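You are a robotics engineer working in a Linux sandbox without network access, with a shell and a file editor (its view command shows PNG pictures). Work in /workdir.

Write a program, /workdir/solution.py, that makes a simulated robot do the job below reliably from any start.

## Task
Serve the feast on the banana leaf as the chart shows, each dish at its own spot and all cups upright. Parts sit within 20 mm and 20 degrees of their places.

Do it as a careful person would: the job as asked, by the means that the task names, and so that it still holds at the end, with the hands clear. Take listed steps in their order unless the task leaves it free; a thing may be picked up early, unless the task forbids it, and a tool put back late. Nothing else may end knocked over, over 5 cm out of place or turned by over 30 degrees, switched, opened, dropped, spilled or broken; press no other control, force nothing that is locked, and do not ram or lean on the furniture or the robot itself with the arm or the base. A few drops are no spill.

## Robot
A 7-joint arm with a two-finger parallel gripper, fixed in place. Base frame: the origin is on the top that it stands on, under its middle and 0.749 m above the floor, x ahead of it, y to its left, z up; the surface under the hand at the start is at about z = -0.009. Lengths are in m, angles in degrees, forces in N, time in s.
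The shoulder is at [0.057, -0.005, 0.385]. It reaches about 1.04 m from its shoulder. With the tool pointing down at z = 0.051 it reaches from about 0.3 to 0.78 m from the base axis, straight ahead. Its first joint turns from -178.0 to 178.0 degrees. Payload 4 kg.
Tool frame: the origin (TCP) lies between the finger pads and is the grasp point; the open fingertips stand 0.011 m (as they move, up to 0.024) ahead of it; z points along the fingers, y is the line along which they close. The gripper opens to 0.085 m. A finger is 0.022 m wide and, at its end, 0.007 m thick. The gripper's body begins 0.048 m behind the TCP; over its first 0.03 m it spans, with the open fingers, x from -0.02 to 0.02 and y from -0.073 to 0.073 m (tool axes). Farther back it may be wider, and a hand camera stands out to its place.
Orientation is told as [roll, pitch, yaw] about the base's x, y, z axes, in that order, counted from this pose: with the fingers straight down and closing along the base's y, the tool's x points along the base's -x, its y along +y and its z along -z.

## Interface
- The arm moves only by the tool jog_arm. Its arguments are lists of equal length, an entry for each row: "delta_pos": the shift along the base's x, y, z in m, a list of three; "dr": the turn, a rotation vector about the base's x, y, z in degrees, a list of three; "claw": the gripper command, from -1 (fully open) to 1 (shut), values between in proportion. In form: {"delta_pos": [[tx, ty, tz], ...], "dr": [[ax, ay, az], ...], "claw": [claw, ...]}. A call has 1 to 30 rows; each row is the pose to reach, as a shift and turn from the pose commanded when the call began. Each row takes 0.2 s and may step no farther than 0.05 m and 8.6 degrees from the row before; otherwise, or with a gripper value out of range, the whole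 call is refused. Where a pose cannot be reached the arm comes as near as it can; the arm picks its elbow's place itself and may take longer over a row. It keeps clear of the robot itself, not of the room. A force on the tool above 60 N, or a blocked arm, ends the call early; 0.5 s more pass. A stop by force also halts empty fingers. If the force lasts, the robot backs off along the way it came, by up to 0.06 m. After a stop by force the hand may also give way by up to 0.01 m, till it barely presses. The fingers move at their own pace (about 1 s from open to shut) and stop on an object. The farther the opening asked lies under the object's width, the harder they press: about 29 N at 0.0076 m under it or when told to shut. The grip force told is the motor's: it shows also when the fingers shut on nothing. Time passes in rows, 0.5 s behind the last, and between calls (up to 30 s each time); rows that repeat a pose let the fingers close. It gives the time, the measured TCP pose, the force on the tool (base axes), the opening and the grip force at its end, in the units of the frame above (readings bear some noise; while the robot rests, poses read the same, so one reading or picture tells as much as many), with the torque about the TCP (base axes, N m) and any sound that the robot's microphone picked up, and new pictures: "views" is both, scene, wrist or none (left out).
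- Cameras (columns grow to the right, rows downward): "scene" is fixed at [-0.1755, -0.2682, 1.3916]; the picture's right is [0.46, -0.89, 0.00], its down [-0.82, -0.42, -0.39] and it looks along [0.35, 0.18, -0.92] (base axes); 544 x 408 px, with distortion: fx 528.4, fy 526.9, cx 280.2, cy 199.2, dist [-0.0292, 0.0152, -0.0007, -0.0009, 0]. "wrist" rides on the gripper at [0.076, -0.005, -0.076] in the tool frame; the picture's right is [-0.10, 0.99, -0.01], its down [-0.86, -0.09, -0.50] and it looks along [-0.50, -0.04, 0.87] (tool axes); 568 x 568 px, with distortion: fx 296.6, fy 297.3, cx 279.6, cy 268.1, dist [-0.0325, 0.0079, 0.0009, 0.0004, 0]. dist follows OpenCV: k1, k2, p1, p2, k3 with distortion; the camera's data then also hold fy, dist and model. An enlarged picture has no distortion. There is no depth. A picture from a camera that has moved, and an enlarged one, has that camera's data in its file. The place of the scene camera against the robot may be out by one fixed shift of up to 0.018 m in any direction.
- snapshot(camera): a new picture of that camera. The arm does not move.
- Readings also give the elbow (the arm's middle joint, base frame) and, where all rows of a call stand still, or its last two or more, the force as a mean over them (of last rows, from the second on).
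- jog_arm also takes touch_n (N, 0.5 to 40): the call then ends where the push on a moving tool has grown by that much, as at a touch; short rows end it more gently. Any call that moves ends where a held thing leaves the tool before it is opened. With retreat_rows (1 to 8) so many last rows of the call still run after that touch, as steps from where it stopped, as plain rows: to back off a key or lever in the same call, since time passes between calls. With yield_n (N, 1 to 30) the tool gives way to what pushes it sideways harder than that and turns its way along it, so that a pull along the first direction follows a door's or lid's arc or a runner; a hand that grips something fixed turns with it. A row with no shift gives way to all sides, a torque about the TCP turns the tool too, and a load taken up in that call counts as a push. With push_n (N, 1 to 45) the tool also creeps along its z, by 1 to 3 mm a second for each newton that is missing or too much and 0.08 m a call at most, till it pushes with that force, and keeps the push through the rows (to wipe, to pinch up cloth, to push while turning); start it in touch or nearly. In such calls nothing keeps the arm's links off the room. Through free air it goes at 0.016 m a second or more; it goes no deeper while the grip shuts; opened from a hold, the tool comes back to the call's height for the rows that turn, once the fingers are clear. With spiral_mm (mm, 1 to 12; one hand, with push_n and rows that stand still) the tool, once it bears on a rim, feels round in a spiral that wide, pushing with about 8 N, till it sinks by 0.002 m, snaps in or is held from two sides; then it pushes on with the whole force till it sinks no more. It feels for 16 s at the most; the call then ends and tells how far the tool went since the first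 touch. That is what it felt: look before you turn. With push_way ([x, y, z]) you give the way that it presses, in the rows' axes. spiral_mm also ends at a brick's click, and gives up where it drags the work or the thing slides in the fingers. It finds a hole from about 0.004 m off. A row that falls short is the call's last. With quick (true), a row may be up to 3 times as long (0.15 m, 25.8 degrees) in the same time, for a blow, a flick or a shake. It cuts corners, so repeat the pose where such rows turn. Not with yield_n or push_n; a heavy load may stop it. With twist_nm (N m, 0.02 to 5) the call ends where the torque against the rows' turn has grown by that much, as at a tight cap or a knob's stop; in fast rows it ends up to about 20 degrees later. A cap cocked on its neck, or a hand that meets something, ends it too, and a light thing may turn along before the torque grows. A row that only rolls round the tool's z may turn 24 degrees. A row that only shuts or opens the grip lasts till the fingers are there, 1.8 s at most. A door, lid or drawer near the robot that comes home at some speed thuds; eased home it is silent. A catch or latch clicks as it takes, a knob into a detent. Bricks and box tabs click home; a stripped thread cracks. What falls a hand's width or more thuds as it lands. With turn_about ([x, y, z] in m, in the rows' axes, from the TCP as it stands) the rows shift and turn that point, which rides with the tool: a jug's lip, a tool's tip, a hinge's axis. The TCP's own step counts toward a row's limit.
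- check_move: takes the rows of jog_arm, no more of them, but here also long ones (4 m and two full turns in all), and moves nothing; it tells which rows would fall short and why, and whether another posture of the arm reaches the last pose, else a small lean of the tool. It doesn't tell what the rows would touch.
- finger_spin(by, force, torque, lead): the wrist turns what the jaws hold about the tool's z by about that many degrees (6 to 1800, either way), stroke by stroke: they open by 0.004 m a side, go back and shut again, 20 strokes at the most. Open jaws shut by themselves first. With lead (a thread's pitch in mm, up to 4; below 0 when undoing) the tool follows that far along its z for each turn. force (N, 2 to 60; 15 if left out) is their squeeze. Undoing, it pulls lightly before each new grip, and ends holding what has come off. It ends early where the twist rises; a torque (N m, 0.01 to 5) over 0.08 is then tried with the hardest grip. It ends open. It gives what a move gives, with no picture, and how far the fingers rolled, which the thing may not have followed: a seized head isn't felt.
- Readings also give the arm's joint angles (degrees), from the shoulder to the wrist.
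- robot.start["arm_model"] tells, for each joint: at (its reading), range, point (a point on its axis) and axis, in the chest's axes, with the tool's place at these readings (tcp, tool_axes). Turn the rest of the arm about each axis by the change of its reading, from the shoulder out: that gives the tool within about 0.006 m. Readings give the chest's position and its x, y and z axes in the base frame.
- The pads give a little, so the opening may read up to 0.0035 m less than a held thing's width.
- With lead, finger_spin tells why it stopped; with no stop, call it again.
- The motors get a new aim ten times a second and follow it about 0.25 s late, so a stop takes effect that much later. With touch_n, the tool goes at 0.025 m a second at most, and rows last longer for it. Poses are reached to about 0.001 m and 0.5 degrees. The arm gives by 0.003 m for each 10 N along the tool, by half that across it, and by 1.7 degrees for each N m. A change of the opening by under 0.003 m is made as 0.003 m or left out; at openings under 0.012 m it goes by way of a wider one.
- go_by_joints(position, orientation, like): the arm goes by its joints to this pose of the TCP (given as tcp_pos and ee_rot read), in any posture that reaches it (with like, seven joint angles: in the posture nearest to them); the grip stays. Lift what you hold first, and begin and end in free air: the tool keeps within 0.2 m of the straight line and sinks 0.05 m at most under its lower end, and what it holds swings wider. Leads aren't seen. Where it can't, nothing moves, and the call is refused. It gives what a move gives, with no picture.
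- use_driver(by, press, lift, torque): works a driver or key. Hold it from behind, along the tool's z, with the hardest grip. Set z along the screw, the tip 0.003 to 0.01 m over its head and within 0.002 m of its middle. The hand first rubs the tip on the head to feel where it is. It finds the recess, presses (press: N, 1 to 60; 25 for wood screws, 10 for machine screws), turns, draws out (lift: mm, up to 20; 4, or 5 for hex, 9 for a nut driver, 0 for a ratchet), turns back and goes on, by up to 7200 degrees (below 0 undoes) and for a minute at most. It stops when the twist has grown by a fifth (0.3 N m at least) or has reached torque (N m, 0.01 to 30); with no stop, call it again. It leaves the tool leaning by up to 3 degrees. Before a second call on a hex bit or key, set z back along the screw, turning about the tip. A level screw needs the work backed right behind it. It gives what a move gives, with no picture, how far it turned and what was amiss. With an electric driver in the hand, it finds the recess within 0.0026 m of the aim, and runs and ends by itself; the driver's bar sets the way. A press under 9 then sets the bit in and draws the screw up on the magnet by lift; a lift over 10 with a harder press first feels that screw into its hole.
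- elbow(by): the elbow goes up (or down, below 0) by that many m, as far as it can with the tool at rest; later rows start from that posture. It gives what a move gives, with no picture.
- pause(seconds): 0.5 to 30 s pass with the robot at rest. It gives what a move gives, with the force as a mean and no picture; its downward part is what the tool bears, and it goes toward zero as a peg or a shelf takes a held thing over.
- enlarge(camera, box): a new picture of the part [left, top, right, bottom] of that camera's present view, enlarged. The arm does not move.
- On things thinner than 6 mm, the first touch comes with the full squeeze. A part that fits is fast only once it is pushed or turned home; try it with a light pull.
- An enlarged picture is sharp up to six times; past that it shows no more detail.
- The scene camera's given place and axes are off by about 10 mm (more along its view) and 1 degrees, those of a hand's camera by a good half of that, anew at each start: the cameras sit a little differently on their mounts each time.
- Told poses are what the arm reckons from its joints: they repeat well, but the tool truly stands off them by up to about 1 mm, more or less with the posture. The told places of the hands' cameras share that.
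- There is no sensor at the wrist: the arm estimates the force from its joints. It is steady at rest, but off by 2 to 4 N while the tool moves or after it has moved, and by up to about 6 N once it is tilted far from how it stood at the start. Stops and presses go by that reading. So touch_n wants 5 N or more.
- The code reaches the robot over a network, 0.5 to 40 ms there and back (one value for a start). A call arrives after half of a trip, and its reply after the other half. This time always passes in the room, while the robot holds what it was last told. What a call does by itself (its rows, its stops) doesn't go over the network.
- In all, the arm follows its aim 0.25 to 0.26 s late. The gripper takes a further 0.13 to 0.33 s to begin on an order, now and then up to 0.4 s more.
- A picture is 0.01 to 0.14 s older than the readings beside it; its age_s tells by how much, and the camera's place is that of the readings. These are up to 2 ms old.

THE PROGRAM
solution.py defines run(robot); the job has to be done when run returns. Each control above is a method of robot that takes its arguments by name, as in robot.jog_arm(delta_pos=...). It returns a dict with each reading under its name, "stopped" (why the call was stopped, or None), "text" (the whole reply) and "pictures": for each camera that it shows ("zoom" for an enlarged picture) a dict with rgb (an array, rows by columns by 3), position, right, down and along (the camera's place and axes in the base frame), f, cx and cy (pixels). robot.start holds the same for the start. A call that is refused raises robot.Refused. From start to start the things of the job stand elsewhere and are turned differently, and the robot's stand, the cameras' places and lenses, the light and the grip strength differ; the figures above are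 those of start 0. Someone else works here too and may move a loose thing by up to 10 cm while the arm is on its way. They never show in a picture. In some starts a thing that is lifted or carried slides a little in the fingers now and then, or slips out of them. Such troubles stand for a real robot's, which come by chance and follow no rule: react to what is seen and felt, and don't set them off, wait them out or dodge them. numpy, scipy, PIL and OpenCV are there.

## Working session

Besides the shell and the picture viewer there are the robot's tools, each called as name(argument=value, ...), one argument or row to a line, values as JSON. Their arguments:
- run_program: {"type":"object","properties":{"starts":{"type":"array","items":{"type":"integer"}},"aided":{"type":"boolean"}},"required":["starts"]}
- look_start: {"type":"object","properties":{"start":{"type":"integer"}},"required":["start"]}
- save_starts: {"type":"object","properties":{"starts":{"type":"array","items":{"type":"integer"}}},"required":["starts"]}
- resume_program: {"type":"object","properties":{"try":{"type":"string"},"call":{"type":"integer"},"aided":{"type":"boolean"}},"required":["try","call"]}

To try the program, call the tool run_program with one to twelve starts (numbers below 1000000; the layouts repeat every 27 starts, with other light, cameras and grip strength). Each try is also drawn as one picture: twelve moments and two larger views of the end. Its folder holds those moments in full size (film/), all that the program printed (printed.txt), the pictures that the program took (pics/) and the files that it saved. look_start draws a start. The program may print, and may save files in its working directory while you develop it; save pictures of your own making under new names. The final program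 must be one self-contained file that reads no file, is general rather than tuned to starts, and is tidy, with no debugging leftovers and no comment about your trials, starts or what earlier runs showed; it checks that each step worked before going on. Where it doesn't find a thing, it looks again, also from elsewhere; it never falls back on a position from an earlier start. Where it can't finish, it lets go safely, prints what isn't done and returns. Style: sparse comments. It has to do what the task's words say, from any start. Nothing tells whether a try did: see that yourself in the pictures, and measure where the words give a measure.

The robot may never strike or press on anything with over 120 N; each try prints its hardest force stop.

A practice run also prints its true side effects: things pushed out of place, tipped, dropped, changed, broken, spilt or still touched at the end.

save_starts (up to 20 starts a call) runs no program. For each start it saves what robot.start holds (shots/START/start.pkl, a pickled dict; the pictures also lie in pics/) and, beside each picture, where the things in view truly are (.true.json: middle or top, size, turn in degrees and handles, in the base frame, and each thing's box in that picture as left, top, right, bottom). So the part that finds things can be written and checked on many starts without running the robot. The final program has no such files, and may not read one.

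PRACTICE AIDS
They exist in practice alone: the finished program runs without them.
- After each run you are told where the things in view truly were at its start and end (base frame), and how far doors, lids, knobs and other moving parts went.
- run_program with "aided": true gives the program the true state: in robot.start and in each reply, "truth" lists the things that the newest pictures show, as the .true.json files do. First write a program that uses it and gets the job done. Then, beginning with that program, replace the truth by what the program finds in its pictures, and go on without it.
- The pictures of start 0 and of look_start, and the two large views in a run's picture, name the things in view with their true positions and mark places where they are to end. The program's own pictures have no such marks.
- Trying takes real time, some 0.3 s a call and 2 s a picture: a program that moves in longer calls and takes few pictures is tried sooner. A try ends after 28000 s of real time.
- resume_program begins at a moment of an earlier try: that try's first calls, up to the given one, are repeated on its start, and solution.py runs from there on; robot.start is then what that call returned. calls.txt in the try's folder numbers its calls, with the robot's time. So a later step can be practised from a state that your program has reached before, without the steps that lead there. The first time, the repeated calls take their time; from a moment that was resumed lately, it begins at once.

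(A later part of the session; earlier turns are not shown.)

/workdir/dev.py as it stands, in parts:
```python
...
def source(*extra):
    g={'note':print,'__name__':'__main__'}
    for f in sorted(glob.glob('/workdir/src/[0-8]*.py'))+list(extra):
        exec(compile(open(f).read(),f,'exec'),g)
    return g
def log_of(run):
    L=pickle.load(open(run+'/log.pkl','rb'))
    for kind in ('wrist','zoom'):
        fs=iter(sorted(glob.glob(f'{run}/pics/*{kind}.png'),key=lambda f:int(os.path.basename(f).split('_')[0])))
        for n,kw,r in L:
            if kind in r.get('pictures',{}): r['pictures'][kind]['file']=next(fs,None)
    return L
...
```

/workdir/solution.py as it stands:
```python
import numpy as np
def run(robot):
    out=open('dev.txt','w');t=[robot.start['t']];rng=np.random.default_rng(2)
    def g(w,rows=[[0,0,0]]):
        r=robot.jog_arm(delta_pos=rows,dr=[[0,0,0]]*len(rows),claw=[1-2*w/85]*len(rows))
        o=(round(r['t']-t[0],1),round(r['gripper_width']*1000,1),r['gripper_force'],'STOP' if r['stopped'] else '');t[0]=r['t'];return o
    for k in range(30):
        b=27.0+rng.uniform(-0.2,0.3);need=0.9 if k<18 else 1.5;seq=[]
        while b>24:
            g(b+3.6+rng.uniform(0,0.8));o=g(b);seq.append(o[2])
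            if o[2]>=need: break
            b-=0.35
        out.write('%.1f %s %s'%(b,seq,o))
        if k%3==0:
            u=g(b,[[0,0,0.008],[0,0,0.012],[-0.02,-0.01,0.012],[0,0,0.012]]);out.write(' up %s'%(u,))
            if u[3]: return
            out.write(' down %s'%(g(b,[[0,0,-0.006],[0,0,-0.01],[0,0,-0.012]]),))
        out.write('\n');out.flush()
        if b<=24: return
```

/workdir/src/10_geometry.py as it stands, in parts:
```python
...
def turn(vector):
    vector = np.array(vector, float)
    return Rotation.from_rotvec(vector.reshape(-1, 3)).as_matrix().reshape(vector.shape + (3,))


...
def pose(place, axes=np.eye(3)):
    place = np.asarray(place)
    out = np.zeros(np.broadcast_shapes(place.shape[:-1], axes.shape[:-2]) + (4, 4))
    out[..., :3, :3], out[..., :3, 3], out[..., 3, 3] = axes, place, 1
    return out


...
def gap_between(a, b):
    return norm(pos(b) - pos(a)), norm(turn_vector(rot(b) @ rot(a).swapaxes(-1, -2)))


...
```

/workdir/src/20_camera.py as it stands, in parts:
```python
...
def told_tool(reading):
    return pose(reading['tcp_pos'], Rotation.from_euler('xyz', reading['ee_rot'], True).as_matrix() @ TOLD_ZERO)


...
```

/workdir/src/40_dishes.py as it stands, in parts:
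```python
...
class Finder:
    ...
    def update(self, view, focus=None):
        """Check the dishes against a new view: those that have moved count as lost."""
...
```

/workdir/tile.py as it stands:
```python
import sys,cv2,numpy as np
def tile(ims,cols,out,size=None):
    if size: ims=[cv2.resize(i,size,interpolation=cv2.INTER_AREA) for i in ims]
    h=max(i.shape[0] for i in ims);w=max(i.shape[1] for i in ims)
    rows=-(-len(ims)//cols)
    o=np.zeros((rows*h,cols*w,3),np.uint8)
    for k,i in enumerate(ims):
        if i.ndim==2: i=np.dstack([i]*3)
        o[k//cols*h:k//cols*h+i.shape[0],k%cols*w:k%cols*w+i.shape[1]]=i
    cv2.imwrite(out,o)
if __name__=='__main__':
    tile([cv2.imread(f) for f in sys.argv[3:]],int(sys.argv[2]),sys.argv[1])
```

View /workdir/runs/013_start216/film.png

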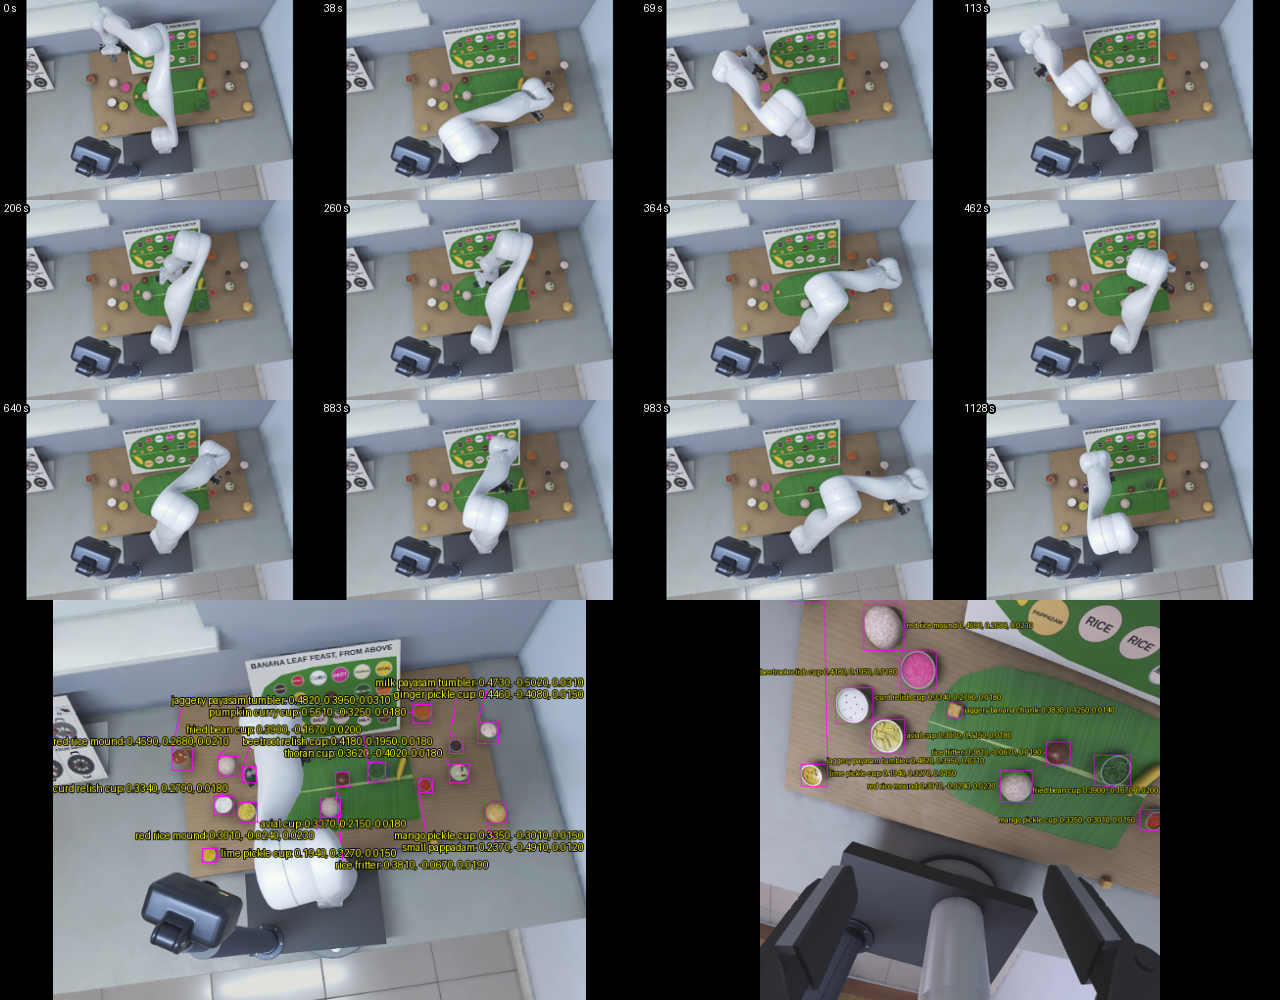

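```bash
cd /workdir && python3 - <<'E'
from dev import *
S=source();globals().update({k:v for k,v in S.items() if k[0]!='_'})
for r in ('013_start220','013_start218'):
    L=log_of('runs/'+r);T=told_tool(L[0][2]);out=[]
    for k,(n,kw,b) in enumerate(L):
        if n=='jog_arm':
            T=pose(pos(T)+kw['delta_pos'][-1],turn(np.radians(kw['dr'][-1]))@rot(T))
            if b['stopped']: T=told_tool(b)
        elif n=='go_by_joints': T=told_tool(b);out.append('J%d'%k)
        if k%70==50: out.append('%d %s %.3f'%(k,((pos(told_tool(b))-pos(T))*1000).round(1),gap_between(T,told_tool(b))[1]))
    print(out)
for r in sorted(glob.glob('runs/01[0-3]*')):
    L=log_of(r);E=np.array([x.get('elbow',[9,9,9]) for n,kw,x in L]);d=np.hypot(E[:,0]+0.057,E[:,1]-0.17);k=d.argmin()
    print(r[-3:],k,d[k].round(3),L[k][2]['joint angles'][:4],end=' | ')
E
```

```text
['J3', 'J21', '50 [ 0.3 -0.9  0.5] 0.004', '120 [-0.2 -0.2  0.5] 0.004', '190 [-0.1 -0.9 -0.1] 0.008', '260 [-0.3 -0.4  0. ] 0.009', '330 [-0.3 -1.2  0.6] 0.010', '400 [ 0.2 -1.6  0.6] 0.009', '470 [-0.3 -2.1  1.2] 0.009', '540 [-0.2 -1.8  1.3] 0.006', '610 [-0.8 -2.2  1. ] 0.008', '680 [-0.7 -1.4  1.7] 0.009', '750 [-1.1 -1.9  1.9] 0.011', '820 [-0.9 -2.   2.2] 0.008', '890 [-1.2 -2.1  2.2] 0.007']
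['J3', '50 [-0.2  0.3 -0.1] 0.007', '120 [-0.4  0.9 -0.2] 0.006', '190 [0.2 1.3 0.5] 0.002', '260 [-0.2  1.3 -0.1] 0.008', '330 [ 0.2  1.2 -0.1] 0.008', '400 [0.1 1.8 0. ] 0.006', '470 [ 0.   1.8 -0.1] 0.007', '540 [-0.   1.1 -0.1] 0.004', '610 [0.2 1.5 0.4] 0.004', '680 [0.7 2.1 0. ] 0.008', '750 [0.5 2.2 0.4] 0.007', '820 [0.3 2.6 0.4] 0.009', '890 [0.6 2.9 0.1] 0.011', '960 [0.  3.5 0.6] 0.008']
t34 4 0.204 [17.8, -8.2, 33.1, 107.8] | t40 8 0.189 [0.1, -26.3, 30.3, 117.2] | t41 0 0.102 [97.6, 30.0, -8.3, 93.7] | t46 4 0.171 [-29.9, -6.1, 1.2, 107.2] | 217 4 0.137 [-18.6, -16.9, 20.6, 114.5] | 229 12 0.156 [78.5, 16.9, 26.0, 121.6] | 230 0 0.096 [99.2, 29.8, -7.5, 78.7] | 236 4 0.122 [-29.0, -15.7, 13.5, 114.1] | 222 4 0.143 [-15.4, -17.2, 22.2, 114.4] | 223 10 0.143 [-15.7, -17.2, 22.4, 114.3] | 225 34 0.142 [-15.7, -17.7, 27.5, 139.0] | 227 8 0.148 [-12.7, -17.6, 24.6, 114.4] | 231 38 0.127 [-25.9, -15.3, -26.7, 118.9] | 233 33 0.133 [-17.7, -21.2, -3.8, 131.5] | 239 9 0.139 [-18.0, -16.8, 21.2, 114.2] | 240 9 0.155 [-9.4, -18.1, 26.4, 114.4] | 241 14 0.153 [79.2, 18.3, 28.2, 120.1] | 242 3 0.179 [0.6, -19.8, 32.3, 114.3] | 216 12 0.139 [-17.5, -17.0, 22.7, 114.2] | 218 31 0.142 [-14.1, -21.0, -20.7, 134.0] | 219 4 0.14 [-17.1, -17.3, 22.9, 114.5] | 220 4 0.121 [-28.9, -15.9, 14.9, 114.3] | 
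```

```bash
cd /workdir && wc -l src/*.py && cat build.sh && cat src/00_head.py src/10_geometry.py src/20_camera.py
```

```text
   24 src/00_head.py
  183 src/10_geometry.py
  176 src/20_camera.py
  236 src/30_room.py
  381 src/40_dishes.py
  153 src/50_arm.py
  105 src/60_travel.py
  202 src/65_plan.py
  244 src/70_task.py
   38 src/99_dev.py
 1742 total
#!/bin/bash
# build.sh [final]
cd /workdir
if [ "$1" = final ]; then cat src/[0-8]*.py | grep -v '# DEV' > solution.py; else cat src/[0-8]*.py $EXTRA src/99_dev.py > solution.py; fi
python3 -m py_compile solution.py && wc -l solution.py
"""Serve the banana leaf feast as its chart shows."""
from dataclasses import dataclass, field, replace
from functools import cached_property, reduce
from itertools import combinations, product

import cv2
import numpy as np
from scipy.optimize import least_squares, linear_sum_assignment
from scipy.spatial.transform import Rotation

X, Y, Z = np.eye(3)
PIVOT = np.array([0.06, 0.0, 0.0])  # foot of the arm's first axis
DOWN = np.diag([1.0, -1.0, -1.0])  # fingers down, camera toward +x
TOLD_ZERO = np.diag([-1.0, 1.0, -1.0])
FULL_OPEN = 0.085
HIGH = 0.38
TALLEST = 0.06  # no dish stands higher over the leaf
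LEAF_LENGTH, LEAF_THICK, BOARD_THICK = 0.43, 0.002, 0.012


class Trouble(Exception):
    """A step did not work."""


# ---------------------------------------------------------------- geometry

def norm(v):
    return np.linalg.norm(v, axis=-1)


def unit(v):
    return v / np.maximum(norm(v), 1e-12)[..., None]


def dot(a, b):
    return np.sum(a * b, axis=-1)


def heading(angle):
    return np.stack([np.cos(angle), np.sin(angle), np.zeros_like(angle)], -1)


def bearing(v):
    return np.arctan2(v[..., 1], v[..., 0])


def turn(vector):
    vector = np.array(vector, float)
    return Rotation.from_rotvec(vector.reshape(-1, 3)).as_matrix().reshape(vector.shape + (3,))


def turn_vector(matrix):
    flat = np.array(matrix).reshape(-1, 3, 3)
    return Rotation.from_matrix(flat).as_rotvec().reshape(matrix.shape[:-1])


def about(axis, angle):
    return turn(np.asarray(angle)[..., None] * axis)


def pose(place, axes=np.eye(3)):
    place = np.asarray(place)
    out = np.zeros(np.broadcast_shapes(place.shape[:-1], axes.shape[:-2]) + (4, 4))
    out[..., :3, :3], out[..., :3, 3], out[..., 3, 3] = axes, place, 1
    return out


def pos(frame):
    return frame[..., :3, 3]


def rot(frame):
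    return frame[..., :3, :3]


def shifted(frame, by):
    return pose(pos(frame) + by, rot(frame))


def at_height(frame, z):
    return shifted(frame, (z - pos(frame)[..., 2])[..., None] * Z)


def backed(frame, by):
    return shifted(frame, -by * frame[..., :3, 2])


def apply(frame, points):
    return points @ rot(frame).swapaxes(-1, -2) + pos(frame)[..., None, :]


def gap_between(a, b):
    return norm(pos(b) - pos(a)), norm(turn_vector(rot(b) @ rot(a).swapaxes(-1, -2)))


def fractions(distance, angle, step):
    count = int(max(np.max(distance) / step, np.max(angle) / np.radians(7.5))) + 1
    return np.arange(1, count + 1)[:, None] / count


def line(a, b, step=0.04):
    """Poses on the straight way from a to b; a and b may be stacks."""
    part = fractions(*gap_between(a, b), step)
    spin = turn_vector(rot(b) @ rot(a).swapaxes(-1, -2))[..., None, :]
    return pose(pos(a)[..., None, :] + part * (pos(b) - pos(a))[..., None, :],
                turn(part * spin) @ rot(a)[..., None, :, :])


def lean_to(way):
    """Rotation vector that takes straight down to the given way."""
    return unit(np.cross(-Z, way)) * np.arccos(np.clip(-way[..., 2:], -1, 1))


def to_polar(frame):
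    """Bearing, radius and height about the first axis; lean (two numbers); wrist roll."""
    out = pos(frame) - PIVOT
    local = about(Z, -bearing(out)) @ rot(frame)
    lean = lean_to(local[..., 2])
    roll = bearing((turn(-lean) @ local)[..., 0])
    return np.stack([bearing(out), norm(out[..., :2]), out[..., 2],
                     lean[..., 0], lean[..., 1], roll], -1)


def from_polar(polar):
    angle, radius, z, lean_x, lean_y, roll = np.moveaxis(np.asarray(polar, float), -1, 0)
    lean = turn(np.stack([lean_x, lean_y, 0 * z], -1))
    return pose(PIVOT + radius[..., None] * heading(angle) + z[..., None] * Z,
                about(Z, angle) @ lean @ about(Z, roll) @ DOWN)


def arc(a, b, step=0.04, tuck=0.0):
    """Poses on a swing round the base that never rolls the wrist through its end stop."""
    first, last = to_polar(a)[..., None, :], to_polar(b)[..., None, :]

    def along(part):
        polar = first + part * (last - first)
        polar[..., 1] += tuck * np.sin(np.pi * part[:, 0]) * (0.33 - polar[..., 1])
        return from_polar(polar)

    rough = along(np.linspace(0, 1, 9)[:, None])
    distance, angle = gap_between(rough[..., :-1, :, :], rough[..., 1:, :, :])
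    return along(fractions(8 * distance, 8 * angle, step))


def joined(*legs):
    stack = np.broadcast_shapes(*(leg.shape[:-3] for leg in legs))
    return np.concatenate([np.broadcast_to(leg, stack + leg.shape[-3:]) for leg in legs], -3)


def outside(*excesses):
    """Signed distance to a box or cylinder, from the excess over each of its bounds."""
    return (np.sqrt(sum(np.maximum(excess, 0) ** 2 for excess in excesses))
            + np.minimum(reduce(np.maximum, excesses), 0))


# ---------------------------------------------------------------- the robot's shape

def tip_ahead(opening):
    """How far the fingertips stand ahead of the TCP."""
    return np.sqrt(0.0575 ** 2 - (opening / 2 - 0.0057) ** 2) - 0.033


def hand_parts(opening):
    """The hand as tapered blocks, each given by its eight corners in tool axes."""
    pad, tip = opening / 2, tip_ahead(opening)
    finger = [(tip, -0.011, 0.011, pad, pad + 0.007),
              (tip - 0.006, -0.011, 0.011, pad, pad + 0.013),
              (tip - 0.037, -0.011, 0.011, pad, pad + 0.014),
              (tip - 0.044, -0.02, 0.02, pad, pad + 0.031),
              (-0.072, -0.02, 0.02, 0.35 * pad, 0.065 + 0.2 * pad),
              (-0.1, -0.02, 0.02, 0.0, 0.072)]
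    other = [(z, x0, x1, -y0, -y1) for z, x0, x1, y0, y1 in finger]
    palm = [(-0.06, -0.03, 0.03, -0.02, 0.02), (-0.085, -0.038, 0.038, -0.04, 0.04)]
    plug = [(z, -0.057, -0.03, -0.022, 0.022) for z in (-0.08, -0.125)]
    camera = [(z, 0.06, 0.1, -0.02, 0.02) for z in (-0.068, -0.115)]
    collar = [(z, -0.04, 0.073, -0.048, 0.048) for z in (-0.13, -0.165)]
    return [np.array([(x, y, z) for z, x0, x1, y0, y1 in ends for x in (x0, x1) for y in (y0, y1)])
            for part in (finger, other, palm, plug, camera, collar) for ends in zip(part, part[1:])]


def hand_points(opening, spacing):
    """Points on the hand's surface; the spacing grows with the distance from the tips."""
    points = []
    for corners in hand_parts(opening):
        block = corners.reshape(2, 2, 2, 3)
        step = spacing * (1 + 25 * (tip_ahead(opening) - corners[0, 2]))
        counts = [int(np.ceil(norm(np.diff(block, axis=k)).max() / step)) + 1 for k in range(3)]
        blend = [np.linspace([1, 0], [0, 1], count) for count in counts]
        shell = np.ones(counts, bool)
        shell[1:-1, 1:-1, 1:-1] = False
        points.append(np.einsum('ai,bj,ck,ijkn->abcn', *blend, block)[shell])
    return np.unique(np.vstack(points).round(4), axis=0)


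def post_clearance(points):
    return norm(points[..., :2] - (-0.057, 0.17)) - 0.03


def body_clearance(points):
    """Distance to the robot's own plate, pedestal, column and camera post."""
    x, y, z = np.moveaxis(points, -1, 0)
    return np.min([outside(abs(x - 0.015) - 0.106, abs(y - 0.0425) - 0.173, abs(z - 0.085) - 0.017),
                   outside(np.hypot(x, y) - 0.105, z - 0.08),
                   outside(np.hypot(x - PIVOT[0], y) - 0.05, z - 0.44),
                   post_clearance(points)], 0)


# ---------------------------------------------------------------- pictures

def lookup(image, pixels):
    flat = np.ascontiguousarray(pixels, np.float32).reshape(-1, 2)
    rows = np.pad(flat, ((0, 512 - len(flat) % 512), (0, 0))).reshape(-1, 512, 2)
    values = cv2.remap(image, rows, None, cv2.INTER_LINEAR, borderMode=cv2.BORDER_REPLICATE)
    return values.reshape((-1,) + image.shape[2:])[:len(flat)].reshape(pixels.shape[:-1] + image.shape[2:])


def disc(radius):
    return cv2.getStructuringElement(cv2.MORPH_ELLIPSE, (2 * radius + 1,) * 2)


def greenness(tone):
    return tone[..., 1] - np.maximum(tone[..., 0], tone[..., 2])


def is_green(tone):
    return greenness(tone) > 0.2


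def told_tool(reading):
    return pose(reading['tcp_pos'], Rotation.from_euler('xyz', reading['ee_rot'], True).as_matrix() @ TOLD_ZERO)


def edge_field(tone):
    """Edge directions as vectors of twice their angle; sharp edges give about 1 at any contrast."""
    dx, dy = (cv2.Sobel(tone, cv2.CV_32F, *order, scale=1 / 8) for order in ((1, 0), (0, 1)))
    dx, dy = (d - 0.4 * d.mean(-1, keepdims=True) for d in (dx, dy))
    xx, yy, xy = dot(dx, dx), dot(dy, dy), dot(dx, dy)
    level = 2 * cv2.GaussianBlur(xx + yy, (0, 0), 2.5) + 10 * np.median((xx + yy)[::4, ::4]) + 3e-4
    return np.stack([xx - yy, 2 * xy], -1) / level[..., None]


class View:
    """A picture of the hand's camera, with the place from which it was taken."""

    def __init__(self, reading, calibration):
        picture = reading['pictures']['wrist']
        self.rgb = picture['rgb']
        self.focal = np.array([picture['f'], picture.get('fy', picture['f'])])
        self.middle = np.array([picture['cx'], picture['cy']]) - 0.5
        self.lens = np.array(picture.get('dist', np.zeros(5)), float)
        axes = np.c_[picture['right'], picture['down'], picture['along']]
        self.told = pose(picture['position'], turn(turn_vector(axes)))
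        self.angles = np.radians(reading['joint angles'])
        self.frame = calibration.cameras([self])[0]
        self.tool = calibration.error(self.angles) @ told_tool(reading)
        self.clear = np.pad(np.ones(np.subtract(self.rgb.shape[:2], 6), np.float32), 3)
        for corners in hand_parts(reading['gripper_width']):
            if corners[0, 2] > -0.065:
                self.cover(apply(self.tool, corners), 6 if calibration.values.any() else 18)

    @cached_property
    def tone(self):
        """Logarithm of the colours, so that differences do not depend on the light."""
        return np.log(cv2.GaussianBlur(self.rgb.astype(np.float32), (0, 0), 0.6) + 12)

    @cached_property
    def edges(self):
        return edge_field(self.tone) * self.clear[..., None]

    @property
    def eye(self):
        return pos(self.frame)

    def cover(self, points, margin):
        hull = cv2.convexHull(self.project(points).round().astype(np.int32))
        cv2.fillConvexPoly(self.clear, hull, 0)
        cv2.polylines(self.clear, [hull], True, 0, 2 * margin)

    def project(self, points):
        local = (points - self.eye) @ rot(self.frame)
        depth = np.maximum(local[..., 2], 0.05 * norm(local))
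        x, y = local[..., 0] / depth, local[..., 1] / depth
        k1, k2, p1, p2, k3 = self.lens
        r2 = np.minimum(x * x + y * y, 3)
        gain = 1 + r2 * (k1 + r2 * (k2 + r2 * k3)) + 2 * p1 * y + 2 * p2 * x
        return np.stack([x * gain + p2 * r2, y * gain + p1 * r2], -1) * self.focal + self.middle

    def local_rays(self, pixels):
        bent = ((pixels - self.middle) / self.focal).reshape(-1, 1, 2)
        flat = cv2.undistortPoints(bent, np.eye(3), self.lens)[:, 0]
        return unit(np.c_[flat, np.ones(len(flat))])

    def sees(self, points):
        return lookup(self.clear, self.project(points)) > 0.99

    def sample(self, points):
        """The tone at these points, and whether they are in sight."""
        pixels = self.project(points)
        return lookup(self.tone, pixels), lookup(self.clear, pixels) > 0.99

    @cached_property
    def features(self):
        """Rays and descriptors of key points, and whether each lies amid green."""
        sift = cv2.SIFT_create(900, contrastThreshold=0.02, enable_precise_upscale=True)
        keys, codes = sift.detectAndCompute(cv2.cvtColor(self.rgb, cv2.COLOR_RGB2GRAY),
                                            self.clear.astype(np.uint8))
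        if len(keys) < 2:
            return None
        pixels = np.array([key.pt for key in keys])
        green = cv2.blur(is_green(self.tone).astype(np.float32), (61, 61))
        return self.local_rays(pixels), codes, lookup(green, pixels) > 0.25


class Matches:
    """Key points that were found again in a second view."""

    def __init__(self, views):
        rows = []
        usable = [(k, view.features) for k, view in enumerate(views) if view.features]
        for (i, (rays_i, codes_i, green)), (j, (rays_j, codes_j, _)) in combinations(usable, 2):
            if norm(views[i].eye - views[j].eye) > 0.05:
                rows += [(i, j, green[a.queryIdx], *rays_i[a.queryIdx], *rays_j[a.trainIdx])
                         for a, b in cv2.BFMatcher().knnMatch(codes_i, codes_j, k=2)
                         if a.distance < 0.78 * b.distance]
        self.rows = np.reshape(rows, (-1, 9))
        self.rows = self.rows[abs(self.misses(np.array([view.frame for view in views]))) < 0.04]

    def rays(self, cameras):
        for side in range(2):
            frames = cameras[self.rows[:, side].astype(int)]
            yield pos(frames), dot(rot(frames), self.rows[:, None, 3 + 3 * side:6 + 3 * side])

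    def misses(self, cameras):
        """The angles by which paired rays fail to meet."""
        (eye_a, a), (eye_b, b) = self.rays(cameras)
        base = eye_b - eye_a
        return dot(np.cross(a, b), base) / np.hypot(norm(np.cross(base, a)), norm(np.cross(base, b)))

    def green_points(self, cameras):
        """Where the rays of the key points that lie amid green meet."""
        (eye_a, a), (eye_b, b) = self.rays(cameras)
        normal = np.cross(a, b)
        depth = dot(np.cross(eye_b - eye_a, b), normal) / np.maximum(dot(normal, normal), 1e-9)
        good = (abs(self.misses(cameras)) < 0.003) & (norm(normal) > 0.15) & (depth > 0.1) & (depth < 1.2)
        return (eye_a + a * depth[:, None])[good & (self.rows[:, 2] > 0)]


class Calibration:
    """Corrections to the camera's told seat on the hand and to the told joint angles."""

    SPREAD = np.repeat([0.007, 0.01, 0.0015], [3, 3, 7])

    def __init__(self, kinematics):
        self.kinematics = kinematics
        self.values = np.zeros(13)

    def error(self, angles):
        """What takes told poses of the hand to true ones, in these postures."""
        told, true = (self.kinematics.forward(angles.reshape(-1, 7) + by)[0] for by in (0, self.values[6:]))
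        return (true @ np.linalg.inv(told)).reshape(angles.shape[:-1] + (4, 4))

    def cameras(self, views):
        return (self.error(np.array([view.angles for view in views])) @ np.array([view.told for view in views])
                @ pose(self.values[:3], turn(self.values[3:6])))

    def adjust(self, views):
        """Make the rays of the views meet; give the points amid green where they do."""
        def misfit(x, tolerance):
            self.values = x * self.SPREAD
            misses = matches.misses(self.cameras(views)) / tolerance
            return np.r_[0.5 * np.sign(misses) * np.sqrt(np.log1p(misses ** 2)), x]

        matches = Matches(views)
        x = np.zeros(13)
        for tolerance in (0.008, 0.003, 0.0012):
            x = least_squares(misfit, x, args=(tolerance,), diff_step=1e-5, ftol=1e-5).x
        self.values = x * self.SPREAD
        cameras = self.cameras(views)
        for view, frame in zip(views, cameras):
            view.frame = frame
        return matches.green_points(cameras)
```

```bash
cd /workdir && cat src/30_room.py
```

```text
# ---------------------------------------------------------------- chart, leaf and board

class Sheet:
    """A grid of points in the x-y plane of a frame, on which pictures are laid."""

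    def __init__(self, frame, low, high, step):
        self.frame, self.low, self.step = frame, np.array(low), step
        x, y = np.meshgrid(np.arange(low[0], high[0], step), np.arange(low[1], high[1], step))
        self.points = apply(frame, np.stack([x, y, 0 * x], -1))

    def local(self, cells):
        flat = self.low + self.step * np.asarray(cells, float)
        return np.concatenate([flat, 0 * flat[..., :1]], -1)

    def vote(self, views, test):
        """Where most of the views that see a point pass the test on its tone."""
        total = 0
        for view in views:
            tone, seen = view.sample(self.points)
            total = total + np.where(test(tone), 1, -1) * seen
        return total > 0

    def blend(self, views):
        """One picture of the sheet, mostly from the views that show each point sharpest."""
        total, weights = 0, 1e-12
        for view in views:
            tone, seen = view.sample(self.points)
            sight = view.eye - self.points
            weight = (seen * np.maximum(sight @ self.frame[:3, 2], 0) / dot(sight, sight))[..., None] ** 6
            total, weights = total + weight * tone, weights + weight
        return (total / weights).astype(np.float32)


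def blobs(mask):
    found = cv2.findContours(mask.astype(np.uint8), cv2.RETR_EXTERNAL, cv2.CHAIN_APPROX_NONE)[0]
    return sorted(found, key=cv2.contourArea, reverse=True)


def solid(mask, close, trim):
    """The blobs of a mask once gaps are closed, holes filled and thin parts cut off."""
    mask = cv2.morphologyEx(mask.astype(np.uint8), cv2.MORPH_CLOSE, disc(close))
    return blobs(cv2.morphologyEx(cv2.fillPoly(mask, blobs(mask), 1), cv2.MORPH_OPEN, disc(trim)))


def filled(blob, like):
    return cv2.fillPoly(np.zeros(like.shape[:2], np.uint8), [blob], 1)


def round_hull(flat, count, carried):
    """Evenly spaced points round the hull of flat points: what they carry, and outward normals."""
    order = cv2.convexHull(flat.astype(np.float32), returnPoints=False)[:, 0]
    order = np.r_[order, order[0]]
    sides = np.diff(flat[order], axis=0)
    run = np.r_[0, np.cumsum(norm(sides))]
    stations = np.linspace(0, run[-1], 2 * count + 1)
    values = np.stack([np.interp(stations, run, column) for column in np.c_[flat, carried][order].T], -1)
    along = unit(np.diff(values[::2, :2], axis=0))
    return values[1::2, 2:], along[:, ::-1] * (1, -1)


def chart_plane(points):
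    """A frame on the leaning plane that holds most points: x to the right, y up the slope."""
    points = points[(points[:, 2] > 0.04) & (points[:, 2] < 0.35)]
    if len(points) < 15:
        raise Trouble('the chart is not in sight')
    a, b, c = points[np.random.default_rng(0).integers(len(points), size=(3, 400))]
    normals = unit(np.cross(b - a, c - a))
    near = abs(dot(points - a[:, None], normals[:, None])) < 0.005
    leaning = (abs(normals[:, 2]) < 0.9) & (abs(normals[:, 2]) > 0.1)
    points = points[near[np.argmax(near.sum(1) * leaning)]]
    if len(points) < 15:
        raise Trouble('the chart is not in sight')
    middle = points.mean(0)
    normal = np.linalg.svd(points - middle, full_matrices=False)[2][2]
    normal *= np.sign(normal[2])
    right = unit(np.cross(Z, normal))
    up = np.cross(normal, right)
    return pose(middle - up * middle[2] / up[2], np.c_[right, up, normal])


class Chart:
    """Where the chart stands, and what is drawn on it."""

    def __init__(self, views, points):
        self.frame = chart_plane(points)
        sheet = Sheet(self.frame, (-0.4, 0.015), (0.4, 0.36), 0.002)
        green = solid(sheet.vote(views, is_green), 3, 3)
        if not green or cv2.contourArea(green[0]) * sheet.step ** 2 < 0.02:
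            raise Trouble('the chart is not in sight')
        drawn = sheet.local(green[0][:, 0])
        self.low, self.high = drawn.min(0), drawn.max(0)
        self.middle = apply(self.frame, (self.low + self.high) / 2)[0]
        self.right = self.frame[:3, 0]
        self.back = np.cross(Z, self.right)

    def behind_foot(self, points):
        return (points - pos(self.frame)) @ self.back

    def clearance(self, points):
        half = max((self.high[0] - self.low[0]) / 2, 0.17) + 0.011
        return outside((points - pos(self.frame)) @ self.frame[:3, 2],
                       abs((points - self.middle) @ self.right) - half, points[..., 2] - 0.285)

    def leaf_guess(self, views):
        """The middle and length of the green patch that lies before the chart."""
        sheet = Sheet(pose(0.007 * Z), (-0.3, -0.9), (1.0, 0.9), 0.003)
        green = solid(sheet.vote(views, is_green) & (self.behind_foot(sheet.points) < 0), 3, 10)
        if not green or cv2.contourArea(green[0]) * sheet.step ** 2 < 0.03:
            raise Trouble('the leaf is not in sight')
        axes = np.c_[self.right, self.back, Z]
        patch = apply(sheet.frame, sheet.local(green[0][:, 0])) @ axes
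        return axes @ (patch.min(0) + patch.max(0)) / 2, np.ptp(patch[:, 0])

    def read(self, views):
        """The paper's tone, the drawn leaf's outline and the icons, scaled to a leaf of usual length."""
        sheet = Sheet(self.frame, self.low - 0.01, self.high + 0.01, 0.0008)
        tone = sheet.blend(views)
        hull = cv2.convexHull(solid(is_green(tone), 6, 3)[0])
        leaf = filled(hull, tone)
        white = np.median(tone[cv2.dilate(leaf, disc(3)) == 0], 0)
        tone -= white
        middle = (hull.min(0) + hull.max(0)) / 2
        step = LEAF_LENGTH / np.ptp(hull[..., 0])
        green = greenness(tone)
        icons = []
        for blob in solid((green < 0.6 * np.median(green[leaf > 0])) * cv2.erode(leaf, disc(4)), 0, 4):
            mask = filled(blob, tone)
            cells = (np.argwhere(mask)[:, ::-1] - middle) * step
            core = cv2.erode(mask, disc(5)) > 0
            if core.any():
                icons.append(Icon(pose(np.r_[cells.mean(0), 0], about(Z, pointing(cells))),
                                  step * np.sqrt(len(cells) / np.pi), np.linalg.cond(cells - cells.mean(0)),
                                  np.median(tone[core], 0)))
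        return white, (hull[:, 0] - middle) * step, icons


@dataclass
class Icon:
    frame: np.ndarray
    radius: float
    slimness: float
    tone: np.ndarray


def pointing(cells):
    """The way of a long patch that has its bulge on the right, or of a square patch's sides."""
    spots = (cells - cells.mean(0)) @ (1, 1j)
    stretch = np.mean(spots ** 2)
    if abs(stretch) < 0.4 * np.mean(abs(spots) ** 2):
        return np.angle(-np.mean(spots ** 4)) / 4
    angle = np.angle(stretch) / 2
    spots = spots * np.exp(-1j * angle)
    return angle + np.pi * (np.mean(spots.real ** 2 * spots.imag) < 0)


def fit_leaf(views, outline, middle, angle, scale):
    """Lay the drawn outline on the real leaf's edge; give the leaf's frame and scale."""
    def placed(x):
        return x[:3] + x[4] * points @ about(Z, x[3]).T

    def misfit(x):
        edge = eyes + rays * ((x[2] - eyes[:, 2]) / rays[:, 2])[:, None]
        return dot(edge - placed(x)[which], outward[which]) / 0.001

    points, normals = (np.pad(part, ((0, 0), (0, 1))) for part in round_hull(outline, 120, outline))
    x = np.r_[middle, angle, scale]
    for reach in (0.03, 0.015, 0.008, 0.006):
        outward, offsets, found = normals @ about(Z, x[3]).T, np.linspace(-reach, reach, 41), []
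        probes = placed(x)[:, None] + offsets[:, None] * outward[:, None]
        for view in views:
            tone, seen = view.sample(probes)
            drop = greenness(tone)[:, :-6] - greenness(tone)[:, 6:]
            found += [(k, view.eye, probes[k, drop[k].argmax() + 3] - view.eye)
                      for k in np.flatnonzero(seen.all(1) & is_green(tone[:, 0]) & (drop.max(1) > 0.1))]
        if len(found) < 60:
            raise Trouble('the edge of the leaf is not in sight')
        which, eyes, rays = map(np.array, zip(*found))
        x = least_squares(misfit, x, loss='cauchy', f_scale=reach / 0.006).x
    return pose(x[:3], about(Z, x[3])), x[4]


class Room:
    """The fixed things round the work, as far as they are known."""

    def __init__(self):
        self.chart = self.leaf = None
        self.level = 0.02

    def measure(self, views, outline):
        """Find the leaf, and the board's edges where the wood's warm colour ends."""
        middle, length = self.chart.leaf_guess(views)
        self.leaf, self.scale = fit_leaf(views, outline, middle, bearing(self.chart.right), length / LEAF_LENGTH)
        self.level = pos(self.leaf)[2]
        self.outline = (outline * self.scale).astype(np.float32)
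        self.board = []
        for angle, first, span in ((np.pi, 0.25, 0.13), (0, 0.25, 0.13), (-np.pi / 2, 0.14, 0.4)):
            sheet = Sheet(self.leaf @ pose(-LEAF_THICK * Z, about(Z, angle)),
                          (first, -span), (first + 0.3, span), 0.002)
            warmth = np.median(sheet.blend(views) @ (1, 0, -1), 0)
            self.board.append(first + sheet.step * (np.argmax(warmth[:-2] - warmth[2:]) + 1))

    def on_leaf(self, points):
        return (points - pos(self.leaf)) @ rot(self.leaf)

    def off_board(self, points):
        """How far the points lie out beyond the board's edge."""
        u, v, _ = np.moveaxis(self.on_leaf(points), -1, 0)
        left, right, near = self.board
        return outside(-u - left, u - right, -v - near)

    def ground(self, point):
        if cv2.pointPolygonTest(self.outline, self.on_leaf(point)[:2].tolist(), False) > 0:
            return self.level
        return self.level - LEAF_THICK - BOARD_THICK * (self.off_board(point) > 0)

    def ground_clearance(self, points):
        over = points[..., 2] - self.level
        return np.minimum(outside(over, self.off_board(points) - 0.003), over + LEAF_THICK + BOARD_THICK)

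    def clearance(self, points):
        """Distance to the chart and to the wall behind it."""
        if not self.chart:
            return points[..., 2] - 0.1
        return np.minimum(self.chart.clearance(points), 0.17 - self.chart.behind_foot(points))

    def stray(self, points):
        """How far the points are out beyond the ends of the work, where a wall may stand."""
        if not self.chart:
            return 0 * points[..., 0]
        return np.maximum(0, abs((points - self.chart.middle) @ self.chart.right) - 0.52)

    def hides(self, eye, points):
        ray = points + np.linspace(0, 0.9, 25)[:, None, None] ** 1.5 * (eye - points)
        return np.minimum(self.chart.clearance(ray), body_clearance(ray)).min(0) < 0
```

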